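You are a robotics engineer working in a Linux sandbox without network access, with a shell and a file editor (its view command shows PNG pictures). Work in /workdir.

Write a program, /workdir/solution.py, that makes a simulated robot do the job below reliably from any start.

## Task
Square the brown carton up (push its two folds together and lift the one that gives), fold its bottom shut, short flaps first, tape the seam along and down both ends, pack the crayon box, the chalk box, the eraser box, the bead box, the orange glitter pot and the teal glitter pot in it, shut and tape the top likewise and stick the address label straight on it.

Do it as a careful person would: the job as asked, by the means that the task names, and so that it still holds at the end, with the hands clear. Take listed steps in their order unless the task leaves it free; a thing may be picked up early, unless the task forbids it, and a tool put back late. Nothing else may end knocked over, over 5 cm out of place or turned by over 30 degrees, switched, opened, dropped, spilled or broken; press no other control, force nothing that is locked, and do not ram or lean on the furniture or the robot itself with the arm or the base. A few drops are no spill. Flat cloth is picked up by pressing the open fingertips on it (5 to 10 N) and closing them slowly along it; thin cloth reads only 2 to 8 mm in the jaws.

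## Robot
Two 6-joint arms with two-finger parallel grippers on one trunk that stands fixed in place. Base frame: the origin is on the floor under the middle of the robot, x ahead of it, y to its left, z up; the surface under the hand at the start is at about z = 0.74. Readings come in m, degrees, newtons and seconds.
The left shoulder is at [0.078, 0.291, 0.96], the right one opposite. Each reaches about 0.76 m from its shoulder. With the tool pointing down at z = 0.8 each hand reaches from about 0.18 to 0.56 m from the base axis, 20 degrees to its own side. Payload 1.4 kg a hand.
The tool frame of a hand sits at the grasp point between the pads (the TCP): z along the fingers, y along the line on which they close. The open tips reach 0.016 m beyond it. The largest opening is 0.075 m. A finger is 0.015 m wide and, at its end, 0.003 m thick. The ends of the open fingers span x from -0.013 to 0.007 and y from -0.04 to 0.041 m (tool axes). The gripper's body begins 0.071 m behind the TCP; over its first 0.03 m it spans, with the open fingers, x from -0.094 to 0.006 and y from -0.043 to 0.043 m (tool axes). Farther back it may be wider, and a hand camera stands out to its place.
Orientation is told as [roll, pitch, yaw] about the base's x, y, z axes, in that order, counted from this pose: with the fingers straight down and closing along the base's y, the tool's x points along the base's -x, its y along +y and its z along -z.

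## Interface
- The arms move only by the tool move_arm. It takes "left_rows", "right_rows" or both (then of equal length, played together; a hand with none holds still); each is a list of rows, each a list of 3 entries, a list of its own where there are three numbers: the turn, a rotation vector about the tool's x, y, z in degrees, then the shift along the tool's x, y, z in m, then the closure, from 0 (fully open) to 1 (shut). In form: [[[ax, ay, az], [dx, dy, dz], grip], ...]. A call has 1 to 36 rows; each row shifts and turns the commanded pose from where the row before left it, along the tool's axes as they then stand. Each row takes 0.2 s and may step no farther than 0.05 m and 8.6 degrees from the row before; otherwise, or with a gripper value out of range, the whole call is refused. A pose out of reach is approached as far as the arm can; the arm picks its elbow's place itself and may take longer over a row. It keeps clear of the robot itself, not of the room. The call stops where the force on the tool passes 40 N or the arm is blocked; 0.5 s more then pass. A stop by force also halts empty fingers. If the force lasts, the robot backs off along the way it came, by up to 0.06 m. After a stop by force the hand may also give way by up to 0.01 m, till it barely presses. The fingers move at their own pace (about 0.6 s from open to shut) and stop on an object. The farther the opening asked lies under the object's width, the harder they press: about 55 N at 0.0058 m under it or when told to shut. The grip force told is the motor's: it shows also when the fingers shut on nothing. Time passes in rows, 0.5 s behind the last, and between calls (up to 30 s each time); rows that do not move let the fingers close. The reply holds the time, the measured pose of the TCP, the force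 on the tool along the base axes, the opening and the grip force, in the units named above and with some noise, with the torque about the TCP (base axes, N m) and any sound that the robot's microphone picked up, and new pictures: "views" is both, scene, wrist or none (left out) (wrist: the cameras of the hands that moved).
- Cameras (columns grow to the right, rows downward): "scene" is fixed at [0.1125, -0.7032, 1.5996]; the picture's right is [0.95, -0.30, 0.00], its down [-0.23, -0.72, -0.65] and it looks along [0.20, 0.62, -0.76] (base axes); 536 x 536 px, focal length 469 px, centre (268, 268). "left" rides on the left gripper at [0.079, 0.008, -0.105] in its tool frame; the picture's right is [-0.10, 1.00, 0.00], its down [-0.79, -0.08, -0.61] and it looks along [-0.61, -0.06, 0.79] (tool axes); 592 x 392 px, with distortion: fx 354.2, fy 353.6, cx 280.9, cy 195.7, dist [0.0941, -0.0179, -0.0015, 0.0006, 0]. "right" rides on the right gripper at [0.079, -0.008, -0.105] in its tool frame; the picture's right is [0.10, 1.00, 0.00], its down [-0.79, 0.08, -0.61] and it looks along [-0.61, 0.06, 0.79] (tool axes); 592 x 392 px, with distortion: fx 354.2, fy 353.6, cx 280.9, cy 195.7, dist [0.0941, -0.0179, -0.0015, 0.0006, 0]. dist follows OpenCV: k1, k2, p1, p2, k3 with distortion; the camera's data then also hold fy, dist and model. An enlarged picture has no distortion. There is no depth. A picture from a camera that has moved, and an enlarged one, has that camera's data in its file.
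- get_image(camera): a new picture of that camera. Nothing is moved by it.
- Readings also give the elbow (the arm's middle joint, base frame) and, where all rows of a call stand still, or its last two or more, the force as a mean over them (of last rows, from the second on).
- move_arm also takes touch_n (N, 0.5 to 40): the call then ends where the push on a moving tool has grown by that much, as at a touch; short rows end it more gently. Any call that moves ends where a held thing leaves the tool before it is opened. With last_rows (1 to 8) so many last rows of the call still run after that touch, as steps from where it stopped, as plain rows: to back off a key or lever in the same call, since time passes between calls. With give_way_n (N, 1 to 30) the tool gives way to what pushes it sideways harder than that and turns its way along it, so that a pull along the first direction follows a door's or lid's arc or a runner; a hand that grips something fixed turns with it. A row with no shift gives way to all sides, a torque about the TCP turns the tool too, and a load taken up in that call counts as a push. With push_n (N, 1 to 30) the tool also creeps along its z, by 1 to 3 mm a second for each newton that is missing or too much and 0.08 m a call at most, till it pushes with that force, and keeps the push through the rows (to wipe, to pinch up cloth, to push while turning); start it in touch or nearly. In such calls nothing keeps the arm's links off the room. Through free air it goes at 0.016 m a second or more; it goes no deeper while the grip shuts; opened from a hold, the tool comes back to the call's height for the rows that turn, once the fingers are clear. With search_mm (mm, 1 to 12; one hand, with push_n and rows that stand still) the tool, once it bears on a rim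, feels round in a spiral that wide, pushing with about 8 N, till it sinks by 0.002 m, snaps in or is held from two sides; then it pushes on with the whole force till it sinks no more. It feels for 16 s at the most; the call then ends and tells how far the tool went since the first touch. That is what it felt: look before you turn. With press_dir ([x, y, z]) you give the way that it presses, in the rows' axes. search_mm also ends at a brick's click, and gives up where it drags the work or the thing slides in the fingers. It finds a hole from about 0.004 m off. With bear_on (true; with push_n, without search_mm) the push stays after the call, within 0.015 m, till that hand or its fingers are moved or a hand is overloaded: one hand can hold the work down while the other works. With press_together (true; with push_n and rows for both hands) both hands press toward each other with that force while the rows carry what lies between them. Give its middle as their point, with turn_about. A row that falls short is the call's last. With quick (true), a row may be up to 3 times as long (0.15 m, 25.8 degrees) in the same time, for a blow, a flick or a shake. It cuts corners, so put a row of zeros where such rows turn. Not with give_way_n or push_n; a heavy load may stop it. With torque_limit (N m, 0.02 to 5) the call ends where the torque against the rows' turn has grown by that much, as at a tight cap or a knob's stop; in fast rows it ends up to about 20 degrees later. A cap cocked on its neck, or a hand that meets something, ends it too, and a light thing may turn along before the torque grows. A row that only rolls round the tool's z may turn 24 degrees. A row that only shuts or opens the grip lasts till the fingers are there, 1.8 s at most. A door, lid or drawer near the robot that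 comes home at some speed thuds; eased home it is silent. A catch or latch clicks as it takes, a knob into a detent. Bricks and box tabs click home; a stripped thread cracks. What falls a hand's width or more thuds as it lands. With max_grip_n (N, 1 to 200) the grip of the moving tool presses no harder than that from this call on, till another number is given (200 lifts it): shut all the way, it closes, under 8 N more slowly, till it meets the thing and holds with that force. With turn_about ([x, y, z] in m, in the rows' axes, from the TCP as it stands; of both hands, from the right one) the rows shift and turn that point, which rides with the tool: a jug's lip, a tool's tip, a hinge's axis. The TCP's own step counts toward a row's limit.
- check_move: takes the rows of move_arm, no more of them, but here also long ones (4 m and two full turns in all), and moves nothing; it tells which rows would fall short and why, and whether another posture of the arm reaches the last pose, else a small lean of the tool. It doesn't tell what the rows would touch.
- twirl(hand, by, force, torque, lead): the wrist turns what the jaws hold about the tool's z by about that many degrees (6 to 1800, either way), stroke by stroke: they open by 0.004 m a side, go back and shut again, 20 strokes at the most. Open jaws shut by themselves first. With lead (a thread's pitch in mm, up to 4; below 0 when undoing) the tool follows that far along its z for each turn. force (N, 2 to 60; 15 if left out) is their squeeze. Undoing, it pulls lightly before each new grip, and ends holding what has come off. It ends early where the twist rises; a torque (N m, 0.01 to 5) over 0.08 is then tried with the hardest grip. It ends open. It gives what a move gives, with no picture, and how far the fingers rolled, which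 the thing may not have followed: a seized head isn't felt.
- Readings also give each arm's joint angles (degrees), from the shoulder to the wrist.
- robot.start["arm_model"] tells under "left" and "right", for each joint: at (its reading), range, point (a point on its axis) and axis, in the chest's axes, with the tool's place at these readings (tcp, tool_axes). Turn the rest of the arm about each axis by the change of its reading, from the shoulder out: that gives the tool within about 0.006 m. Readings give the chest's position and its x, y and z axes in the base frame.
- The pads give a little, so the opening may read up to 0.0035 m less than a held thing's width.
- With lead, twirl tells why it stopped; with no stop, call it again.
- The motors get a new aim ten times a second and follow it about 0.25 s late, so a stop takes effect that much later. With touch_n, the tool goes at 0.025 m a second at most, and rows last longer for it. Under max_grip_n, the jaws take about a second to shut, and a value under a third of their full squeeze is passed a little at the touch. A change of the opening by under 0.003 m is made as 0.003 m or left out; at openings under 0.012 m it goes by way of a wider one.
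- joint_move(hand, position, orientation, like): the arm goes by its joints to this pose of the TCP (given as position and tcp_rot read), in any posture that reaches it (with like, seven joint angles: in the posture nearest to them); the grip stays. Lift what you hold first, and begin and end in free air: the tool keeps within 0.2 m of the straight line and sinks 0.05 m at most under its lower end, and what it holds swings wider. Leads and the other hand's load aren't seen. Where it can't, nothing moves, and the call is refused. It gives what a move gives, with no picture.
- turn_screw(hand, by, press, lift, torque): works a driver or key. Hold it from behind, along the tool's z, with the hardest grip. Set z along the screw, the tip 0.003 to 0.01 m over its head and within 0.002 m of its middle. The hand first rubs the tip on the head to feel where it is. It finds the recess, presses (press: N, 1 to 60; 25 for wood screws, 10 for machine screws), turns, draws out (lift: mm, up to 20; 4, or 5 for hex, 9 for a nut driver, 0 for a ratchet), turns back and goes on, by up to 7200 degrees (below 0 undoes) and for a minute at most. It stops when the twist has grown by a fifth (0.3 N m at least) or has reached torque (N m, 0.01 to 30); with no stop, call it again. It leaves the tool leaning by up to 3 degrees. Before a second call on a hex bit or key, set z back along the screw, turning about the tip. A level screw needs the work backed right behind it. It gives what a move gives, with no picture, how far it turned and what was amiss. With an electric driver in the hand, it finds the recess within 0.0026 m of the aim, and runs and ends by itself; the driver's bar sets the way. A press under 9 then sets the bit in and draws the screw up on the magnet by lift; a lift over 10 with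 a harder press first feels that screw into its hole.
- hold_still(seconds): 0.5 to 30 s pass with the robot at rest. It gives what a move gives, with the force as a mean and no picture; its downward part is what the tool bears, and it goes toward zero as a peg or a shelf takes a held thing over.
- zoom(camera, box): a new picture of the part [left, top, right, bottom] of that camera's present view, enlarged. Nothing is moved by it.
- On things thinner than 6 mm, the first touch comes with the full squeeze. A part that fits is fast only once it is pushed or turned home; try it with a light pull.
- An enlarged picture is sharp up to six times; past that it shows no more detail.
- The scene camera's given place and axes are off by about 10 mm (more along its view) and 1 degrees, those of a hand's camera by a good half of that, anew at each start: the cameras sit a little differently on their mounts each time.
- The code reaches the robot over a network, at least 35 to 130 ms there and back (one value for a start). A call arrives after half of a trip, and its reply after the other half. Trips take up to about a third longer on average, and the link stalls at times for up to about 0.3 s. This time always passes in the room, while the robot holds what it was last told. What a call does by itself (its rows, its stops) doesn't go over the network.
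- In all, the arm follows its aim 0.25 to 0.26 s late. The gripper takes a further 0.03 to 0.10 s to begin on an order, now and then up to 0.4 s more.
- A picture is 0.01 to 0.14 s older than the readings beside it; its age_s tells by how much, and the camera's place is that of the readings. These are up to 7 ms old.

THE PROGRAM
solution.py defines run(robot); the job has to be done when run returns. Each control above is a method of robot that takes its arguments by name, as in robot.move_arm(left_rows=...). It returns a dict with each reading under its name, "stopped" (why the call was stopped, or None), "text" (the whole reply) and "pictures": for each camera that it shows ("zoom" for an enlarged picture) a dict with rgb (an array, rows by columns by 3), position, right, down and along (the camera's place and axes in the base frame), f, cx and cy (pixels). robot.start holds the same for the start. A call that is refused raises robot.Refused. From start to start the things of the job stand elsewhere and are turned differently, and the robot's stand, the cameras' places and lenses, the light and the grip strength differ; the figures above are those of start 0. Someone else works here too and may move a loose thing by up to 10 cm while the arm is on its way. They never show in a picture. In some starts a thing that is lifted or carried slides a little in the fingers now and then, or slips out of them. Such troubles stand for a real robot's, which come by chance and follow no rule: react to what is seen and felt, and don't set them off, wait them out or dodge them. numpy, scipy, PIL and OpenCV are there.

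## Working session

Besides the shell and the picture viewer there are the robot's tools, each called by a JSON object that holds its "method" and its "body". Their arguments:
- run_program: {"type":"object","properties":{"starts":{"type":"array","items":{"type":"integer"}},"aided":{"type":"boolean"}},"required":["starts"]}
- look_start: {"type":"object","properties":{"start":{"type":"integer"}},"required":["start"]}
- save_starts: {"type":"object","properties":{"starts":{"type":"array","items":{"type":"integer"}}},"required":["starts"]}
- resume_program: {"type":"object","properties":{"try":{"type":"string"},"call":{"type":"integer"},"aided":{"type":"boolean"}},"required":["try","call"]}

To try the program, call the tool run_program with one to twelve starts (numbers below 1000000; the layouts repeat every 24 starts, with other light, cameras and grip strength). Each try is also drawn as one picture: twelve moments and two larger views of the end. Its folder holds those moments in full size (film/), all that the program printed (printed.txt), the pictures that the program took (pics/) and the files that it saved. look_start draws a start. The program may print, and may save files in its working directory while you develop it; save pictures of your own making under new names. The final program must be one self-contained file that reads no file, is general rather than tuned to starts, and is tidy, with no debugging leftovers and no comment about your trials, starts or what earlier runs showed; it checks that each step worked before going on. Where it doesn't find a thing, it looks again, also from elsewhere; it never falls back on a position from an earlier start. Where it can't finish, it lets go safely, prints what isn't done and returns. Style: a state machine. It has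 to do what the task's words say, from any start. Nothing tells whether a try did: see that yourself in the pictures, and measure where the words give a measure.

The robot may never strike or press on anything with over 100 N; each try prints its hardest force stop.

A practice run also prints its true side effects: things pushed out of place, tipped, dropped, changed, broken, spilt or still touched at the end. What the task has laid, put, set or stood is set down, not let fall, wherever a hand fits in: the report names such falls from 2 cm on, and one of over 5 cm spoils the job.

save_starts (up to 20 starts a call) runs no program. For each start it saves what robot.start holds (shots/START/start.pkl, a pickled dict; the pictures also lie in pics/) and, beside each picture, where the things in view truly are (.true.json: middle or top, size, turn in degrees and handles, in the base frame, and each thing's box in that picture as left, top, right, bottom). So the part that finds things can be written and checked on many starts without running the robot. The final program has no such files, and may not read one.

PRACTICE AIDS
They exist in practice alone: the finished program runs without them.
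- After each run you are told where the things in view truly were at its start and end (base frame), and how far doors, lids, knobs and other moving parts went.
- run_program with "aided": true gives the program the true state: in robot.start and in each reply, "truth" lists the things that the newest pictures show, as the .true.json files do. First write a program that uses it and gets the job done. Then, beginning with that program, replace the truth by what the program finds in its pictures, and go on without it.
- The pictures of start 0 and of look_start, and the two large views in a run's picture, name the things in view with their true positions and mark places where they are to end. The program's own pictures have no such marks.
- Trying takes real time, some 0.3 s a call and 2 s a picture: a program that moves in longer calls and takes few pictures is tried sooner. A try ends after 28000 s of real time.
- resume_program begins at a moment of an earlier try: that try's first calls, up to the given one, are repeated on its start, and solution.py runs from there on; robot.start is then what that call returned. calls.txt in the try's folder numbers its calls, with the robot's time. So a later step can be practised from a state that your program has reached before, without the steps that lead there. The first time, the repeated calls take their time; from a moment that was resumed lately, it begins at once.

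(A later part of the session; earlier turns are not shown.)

```bash
cd /workdir; wc -l src/*.py dev/devlib.py
```

```text
   160 src/a_head.py
   236 src/b_arm.py
   155 src/c_cam.py
   430 src/d_body.py
   172 src/e_flat.py
    71 src/f_carton.py
   198 src/g1_square.py
   218 src/g2_flaps.py
   161 src/g3_tape.py
    32 src/g4_turn.py
   174 src/g5_pack.py
   144 src/g6_label.py
   409 src/g7_see.py
   442 src/h_job.py
   158 dev/devlib.py
  3160 total
```

```bash
cd /workdir; cat src/a_head.py src/b_arm.py
```

```text
"""Erect, tape, pack, close and label a carton with two soft arms.

The job is a state machine (class Job). The arms first calibrate themselves on the flat carton.
Lengths are in metres, angles in degrees, places in the robot's base frame.
"""
import re
from collections import Counter, namedtuple
from contextlib import suppress

import cv2
import numpy as np
from scipy import ndimage
from scipy.optimize import least_squares
from scipy.spatial.transform import Rotation, Slerp

X, Y, Z = np.eye(3)
HANDS = ("left", "right")
SIDE = {"left": 1.0, "right": -1.0}
TABLE = 0.74


class Trouble(Exception):
    """A step did not work and could not be put right."""


# ---------------------------------------------------------------- geometry

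def vec(*numbers):
    return np.array(numbers, float)


def norm(v):
    return float(np.linalg.norm(v))


def unit(v):
    return np.asarray(v, float) / (np.linalg.norm(v, axis=-1, keepdims=True) + 1e-12)


def dot(a, b):
    return (a * b).sum(-1)


def sin(degrees):
    return np.sin(np.radians(degrees))


def cos(degrees):
    return np.cos(np.radians(degrees))


def angle_of(x, y):
    return np.degrees(np.arctan2(y, x))


def heading(v):
    return float(angle_of(v[0], v[1]))


def wrap(angle, period=360.0):
    return (angle + period / 2) % period - period / 2


def rot(axis, degrees):
    x, y, z = unit(axis)
    cross = np.array([[0, -z, y], [z, 0, -x], [-y, x, 0]])
    return np.eye(3) + sin(degrees) * cross + (1 - cos(degrees)) * cross @ cross


def rotvec(R):
    return np.degrees(Rotation.from_matrix(R).as_rotvec())


def from_rotvec(v):
    return rot(v, norm(v))


def axes(z, x=None, y=None):
    """Right-handed axes from the z axis and a hint for one of the others."""
    z = unit(z)
    y = unit(np.cross(z, x)) if x is not None else unit(np.asarray(y, float) - np.dot(y, z) * z)
    return np.column_stack([np.cross(y, z), y, z])


class Pose(namedtuple("Pose", "p R")):
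    """A place and a turn. `a @ b` chains poses, `a @ points` maps points out of the frame."""

    def __matmul__(self, other):
        if isinstance(other, Pose):
            return Pose(self.p + self.R @ other.p, self.R @ other.R)
        return self.p + np.asarray(other, float) @ self.R.T

    def inverse(self):
        return Pose(-self.R.T @ self.p, self.R.T)

    def local(self, points):
        return (np.asarray(points, float) - self.p) @ self.R

    def shifted(self, by):
        return Pose(self.p + by, self.R)

    def turned(self, R, about):
        return Pose(about + R @ (self.p - about), R @ self.R)

    def toward(self, other, part):
        turn = from_rotvec(part * rotvec(self.R.T @ other.R))
        return Pose(self.p + part * (other.p - self.p), self.R @ turn)

    @property
    def yaw(self):
        return heading(self.R[:, 0])


def stack(poses):
    return Pose(np.array([pose.p for pose in poses]), np.array([pose.R for pose in poses]))


def level(x, y, z, yaw):
    return Pose(vec(x, y, z), rot(Z, yaw))


Block = namedtuple("Block", "pose half")


def block(frame, low, high):
    """The box between two corners of a frame."""
    low, high = np.asarray(low, float), np.asarray(high, float)
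    return Block(Pose(frame @ ((low + high) / 2), frame.R), np.abs(high - low) / 2)


def moved(box, frame):
    return Block(frame @ box.pose, box.half)


def distance_to(box, points):
    beyond = np.abs(box.pose.local(points)) - box.half
    return np.linalg.norm(np.maximum(beyond, 0), axis=-1) + np.minimum(beyond.max(-1), 0)


def corners_of(box):
    return box.pose @ (vec(*[(x, y, z) for x in (-1, 1) for y in (-1, 1) for z in (-1, 1)]) * box.half)


def gap(box, others):
    """The least distance between the corners of one box and the others, or theirs and it."""
    return min(distance_to(a, corners_of(b)).min() for other in others for a, b in ((box, other), (other, box)))


def near(frame, other, distance, turn):
    return norm((frame.p - other.p)[:2]) < distance and abs(wrap(frame.yaw - other.yaw)) < turn


def inside(corners, points):
    """How far points lie inside a convex outline."""
    sides = unit(np.roll(corners, -1, 0) - corners)
    return dot(points[..., None, :2] - corners, sides[:, ::-1] * vec(-1, 1)).min(-1)


BASE = level(0, 0, 0, 0)


# ---------------------------------------------------------------- the arms

DOWN = np.diag([-1.0, 1.0, -1.0])
TIP = vec(-0.003, 0, 0.016)
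WIDEST = 0.075
LIMITS = vec((-148, 173), (-88, 118), (2, 175), (-88, 88), (2, 178), (-118, 118))
FRICTION = vec(0.25, 1.05, 0.9, 1.05, 0.95, 0.9)
WIND_UP = 0.075
STIFFNESS = np.radians(vec(80, 80, 80, 10, 10, 10))

# An arm's errors: joint zeros, shift and tilt of its foot, sag of four joints under their load,
# shift and tilt of its camera. The usual values, and how far they may lie from them.
USUAL_ERRORS = vec(0, 0, .3, 1.2, .8, 0, .006, 0, 0, 0, -.8, 0, .06, .04, .45, .9, 0, 0, 0, 0, 0, 0)
ERROR_SPREAD = vec(.3, .8, .6, 1.5, 1.5, 6, .006, .005, .005, .5, .6, .3, .06, .08, .2, .4,
                   .005, .005, .005, .45, .45, .45)

# Balls that cover the hand, in the tool's axes: x, y, z, radius.
FINGER_BALLS = vec((-.003, .002, .008, .008), (-.002, .004, -.008, .008), (-.017, .004, -.009, .008),
                   (-.005, .008, -.026, .011), (-.029, .007, -.028, .011), (-.008, .012, -.05, .014),
                   (-.042, .011, -.045, .013), (-.063, .011, -.055, .012), (-.082, .011, -.061, .011))
TIP_BALLS = [9, 10, 11, 18, 19, 20]
PALM_BALLS = vec(*[(x, y, -.086, .017) for x in (-.009, -.044, -.079) for y in (-.031, 0, .031)],
                 (-.044, 0, -.125, .036), (-.082, 0, -.118, .018), (.018, 0, -.122, .011),
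                 (.046, 0, -.12, .011), (.082, 0, -.116, .021))


def chain(hand, q):
    """Tool places, tool axes, points along the links and joint loads for rows of joint angles."""
    s = SIDE[hand]
    q = np.atleast_2d(q)[:, :, None]
    out = cos(q[:, 0]) * X - s * sin(q[:, 0]) * Y
    across = np.cross(Z, out)

    def pitched(angle):
        return cos(angle) * out - sin(angle) * Z, sin(angle) * out + cos(angle) * Z

    shoulder = vec(.06, .3 * s, .96) + .02 * out
    elbow = shoulder + .264 * pitched(q[:, 1])[1]
    ahead, above = pitched(q[:, 1] + q[:, 2] - 90)
    wrist = elbow + .245 * ahead + .06 * above
    link, up = pitched(q[:, 1] + q[:, 2] + q[:, 3] - 90)
    knuckle = wrist + .074 * link
    swing, roll = s * (q[:, 4] - 90), -s * q[:, 5]
    z = cos(swing) * link + sin(swing) * across
    side = cos(swing) * across - sin(swing) * link
    x = sin(roll) * side - cos(roll) * up
    p = knuckle + .1663 * z + .044 * x
    masses = [(1, 1.47, (shoulder + elbow) / 2), (2, .98, (elbow + wrist) / 2),
              (3, .47, .3 * wrist + .7 * knuckle), (4, 1.0, knuckle + .052 * z)]
    joints = [(1, shoulder, across), (2, elbow, across), (3, wrist, across), (4, knuckle, s * up)]
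    loads = [sum((np.cross(middle - at, -9.81 * mass * Z) * axis).sum(1)
                 for link_number, mass, middle in masses if link_number >= number)
             for number, at, axis in joints]
    links = [shoulder, elbow, elbow + .06 * above, wrist, knuckle, knuckle + .055 * up]
    return p, np.stack([x, np.cross(z, x), z], -1), np.stack(links, 1), np.stack(loads, 1)


def joint_angles(hand, pose):
    """The joint angles (elbow up) of one or many tool poses; beyond reach the elbow leaves its range."""
    s = SIDE[hand]
    x, z = pose.R[..., 0], pose.R[..., 2]
    knuckle = pose.p - .1663 * z - .044 * x - vec(.06, .3 * s, .96)
    out = unit(knuckle * vec(1, 1, 0))
    across = np.cross(Z, out)
    link = unit(z - dot(z, across)[..., None] * across)
    wrist = knuckle - .074 * link - .02 * out
    upper, fore = .264, np.hypot(.245, .06)
    span = (dot(wrist, wrist) - upper ** 2 - fore ** 2) / (2 * upper * fore)
    bend = np.degrees(np.arccos(np.clip(span, -1, 1)))
    q2 = angle_of(wrist[..., 2], dot(wrist, out)) - angle_of(upper + fore * cos(bend), fore * sin(bend))
    q3 = bend + angle_of(.245, .06) - 100 * np.maximum(span - 1, 0)
    q4 = wrap(angle_of(dot(link, out), -link[..., 2]) - q2 - q3 + 90)
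    q5 = 90 + s * angle_of(dot(z, link), dot(z, across))
    under = np.cross(across, link)
    q6 = -s * angle_of(dot(under, x), dot(np.cross(under, x), z))
    return np.stack([-s * angle_of(out[..., 0], out[..., 1]), q2, q3, q4, q5, q6], -1)


def levers(hand, q, point):
    """Joint torques (rows) for a newton along each base axis (columns) at a point of the tool."""
    p, R, _, _ = chain(hand, q + .01 * np.vstack([np.zeros(6), np.eye(6)]))
    places = p + R @ point
    return (places[1:] - places[0]) / np.radians(.01)


def room_in_joints(q):
    """Degrees left to the nearest joint stop, to a straight elbow or to a locked wrist."""
    q = np.asarray(q)
    stops = np.minimum(q - LIMITS[:, 0], LIMITS[:, 1] - q).min(-1)
    return np.minimum(stops, np.minimum((q[..., 2] - 24) / 2, 78 - np.abs(q[..., 4] - 90)))


def foot_error(hand, errors):
    foot, tilt = vec(.06, .3 * SIDE[hand], .919), from_rotvec(errors[9:12])
    return Pose(foot - tilt @ foot + errors[6:9], tilt)


def joint_errors(hand, q, errors):
    return errors[:6] + np.pad(errors[12:16] * chain(hand, q)[3], ((0, 0), (1, 1)))


def true_chain(hand, q, errors):
    """Where the tool and the links really are at these motor angles."""
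    p, R, links, _ = chain(hand, q + joint_errors(hand, q, errors))
    foot = foot_error(hand, errors)
    return foot @ p, foot.R @ R, foot @ links


def read_pose(reply, hand):
    turn = Rotation.from_euler("xyz", reply[hand + "_tcp_rot"], degrees=True).as_matrix()
    return Pose(np.array(reply[hand + "_position"], float), turn @ DOWN)


def pointing(toward, tilt, roll=0.0):
    """Tool axes: straight down, then tilted so that the fingers point toward a heading, then rolled."""
    return rot(Z, toward) @ rot(Y, -tilt) @ DOWN @ rot(Z, roll)


def tip_at(point, R):
    """The tool pose that puts the middle between the fingertips at a point."""
    return Pose(np.asarray(point, float) - R @ TIP, R)


def drawn_back(pose, distance):
    return pose.shifted(-distance * pose.R[:, 2])


def closure(width):
    return float(np.clip(1 - width / WIDEST, 0, 1))


class Arm:
    """One arm: its calibration, its last readings and what it was last told."""

    def __init__(self, hand, reply):
        self.hand = hand
        self.errors = USUAL_ERRORS.copy()
        self.sent = read_pose(reply, hand)
        self.aim = joint_angles(hand, self.sent)
        self.lead = self.bias = np.zeros(6)
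        self.force = np.zeros(3)
        self.carry()
        self.read(reply)
        self.astray = True
        self.grip = closure(self.width)
        picture = reply["pictures"][hand]
        self.mount = self.sent.inverse() @ Camera(picture).pose

    def read(self, reply):
        self.q = joint_angles(self.hand, read_pose(reply, self.hand))
        self.width, self.joints = reply[self.hand + "_gripper_width"], list(reply[self.hand + "_joint angles"])

    def carry(self, held=None, balls=np.zeros((0, 4)), weight=0.0, weight_at=np.zeros(3)):
        """Note what the hand holds: its frame in the tool's axes, balls that cover it and its weight."""
        frame = BASE if held is None else held
        self.held, self.load = held, np.c_[frame @ balls[:, :3], balls[:, 3]]
        self.weight, self.weight_at, self.presses_at = weight, frame @ weight_at, TIP

    @property
    def pinching(self):
        return self.grip == 1 and self.width > .0012

    def pose_at(self, q):
        p, R, _ = true_chain(self.hand, q, self.errors)
        return Pose(p[0], R[0])

    @property
    def strain(self):
        """How far each motor is behind its command."""
        return self.aim + self.lead + self.bias - self.q

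    def bias_for(self, q, force):
        """How far beyond these angles the soft motors must be sent to bear the load and press."""
        if not self.weight and not force.any():
            return np.zeros(6)
        return (levers(self.hand, q, self.presses_at) @ force
                + levers(self.hand, q, self.weight_at)[:, 2] * self.weight) / STIFFNESS

    def force_for(self, deflection):
        """The force at the pressing point that best explains so much give in the motors."""
        per_newton = levers(self.hand, self.q, self.presses_at) / STIFFNESS[:, None]
        return np.linalg.lstsq(per_newton / FRICTION[:, None], deflection / FRICTION, rcond=None)[0]

    @property
    def felt(self):
        """The force with which the hand presses."""
        return self.force_for(self.strain - self.bias_for(self.q, np.zeros(3)))

    @property
    def wanting(self):
        """The further force that would bring the hand to its aim."""
        return self.force_for(self.aim - self.q + WIND_UP * self.strain)

    @property
    def pose(self):
        return self.pose_at(self.q - WIND_UP * self.strain)

    @property
    def aimed(self):
        return self.pose_at(self.aim)

    @property
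    def tip(self):
        return self.pose @ TIP

    def angles(self, pose):
        """The motor angles that really bring the tool to a pose, or to each of a stack of poses."""
        foot = foot_error(self.hand, self.errors).inverse()
        q = joint_angles(self.hand, Pose(foot @ pose.p, foot.R @ pose.R))
        return q - joint_errors(self.hand, q.reshape(-1, 6), self.errors).reshape(q.shape)

    def room(self, *poses):
        return float(room_in_joints(self.angles(stack(poses))).min())

    def in_joints(self, rows):
        """Rows of (pose, grip, force) with motor angles for the poses. The arm stops short of poses just beyond its reach."""
        q, reached, least = self.aim, self.aimed, min(-3, room_in_joints(self.aim) - 1)
        for pose, grip, force in rows:
            if self.room(pose) > least:
                q, reached = self.angles(pose), pose
            elif norm(pose.p - reached.p) > .03:
                raise Trouble(f"the {self.hand} arm cannot reach")
            yield q, grip, force

    def balls(self, q, width=None):
        """Middles (rows by balls by 3) and radii of balls that cover the arm and its load."""
        p, R, links = true_chain(self.hand, q, self.errors)
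        finger = FINGER_BALLS + vec(0, (self.width if width is None else width) / 2, 0, 0)
        tool = np.vstack([finger, finger * vec(1, -1, 1, 1), PALM_BALLS, self.load])
        spots = [(0, 1, .5, .05), (0, 1, .8, .05), (1, 2, .3, .06), (2, 3, .25, .04), (2, 3, .5, .04),
                 (2, 3, .75, .04), (2, 3, 1, .045), (3, 4, 1, .038), (4, 5, 1, .04)]
        along = np.stack([links[:, a] + part * (links[:, b] - links[:, a]) for a, b, part, _ in spots], 1)
        middles = np.concatenate([along, p[:, None] + np.einsum("nij,kj->nki", R, tool[:, :3])], 1)
        return middles, np.r_[[spot[3] for spot in spots], tool[:, 3]]
```

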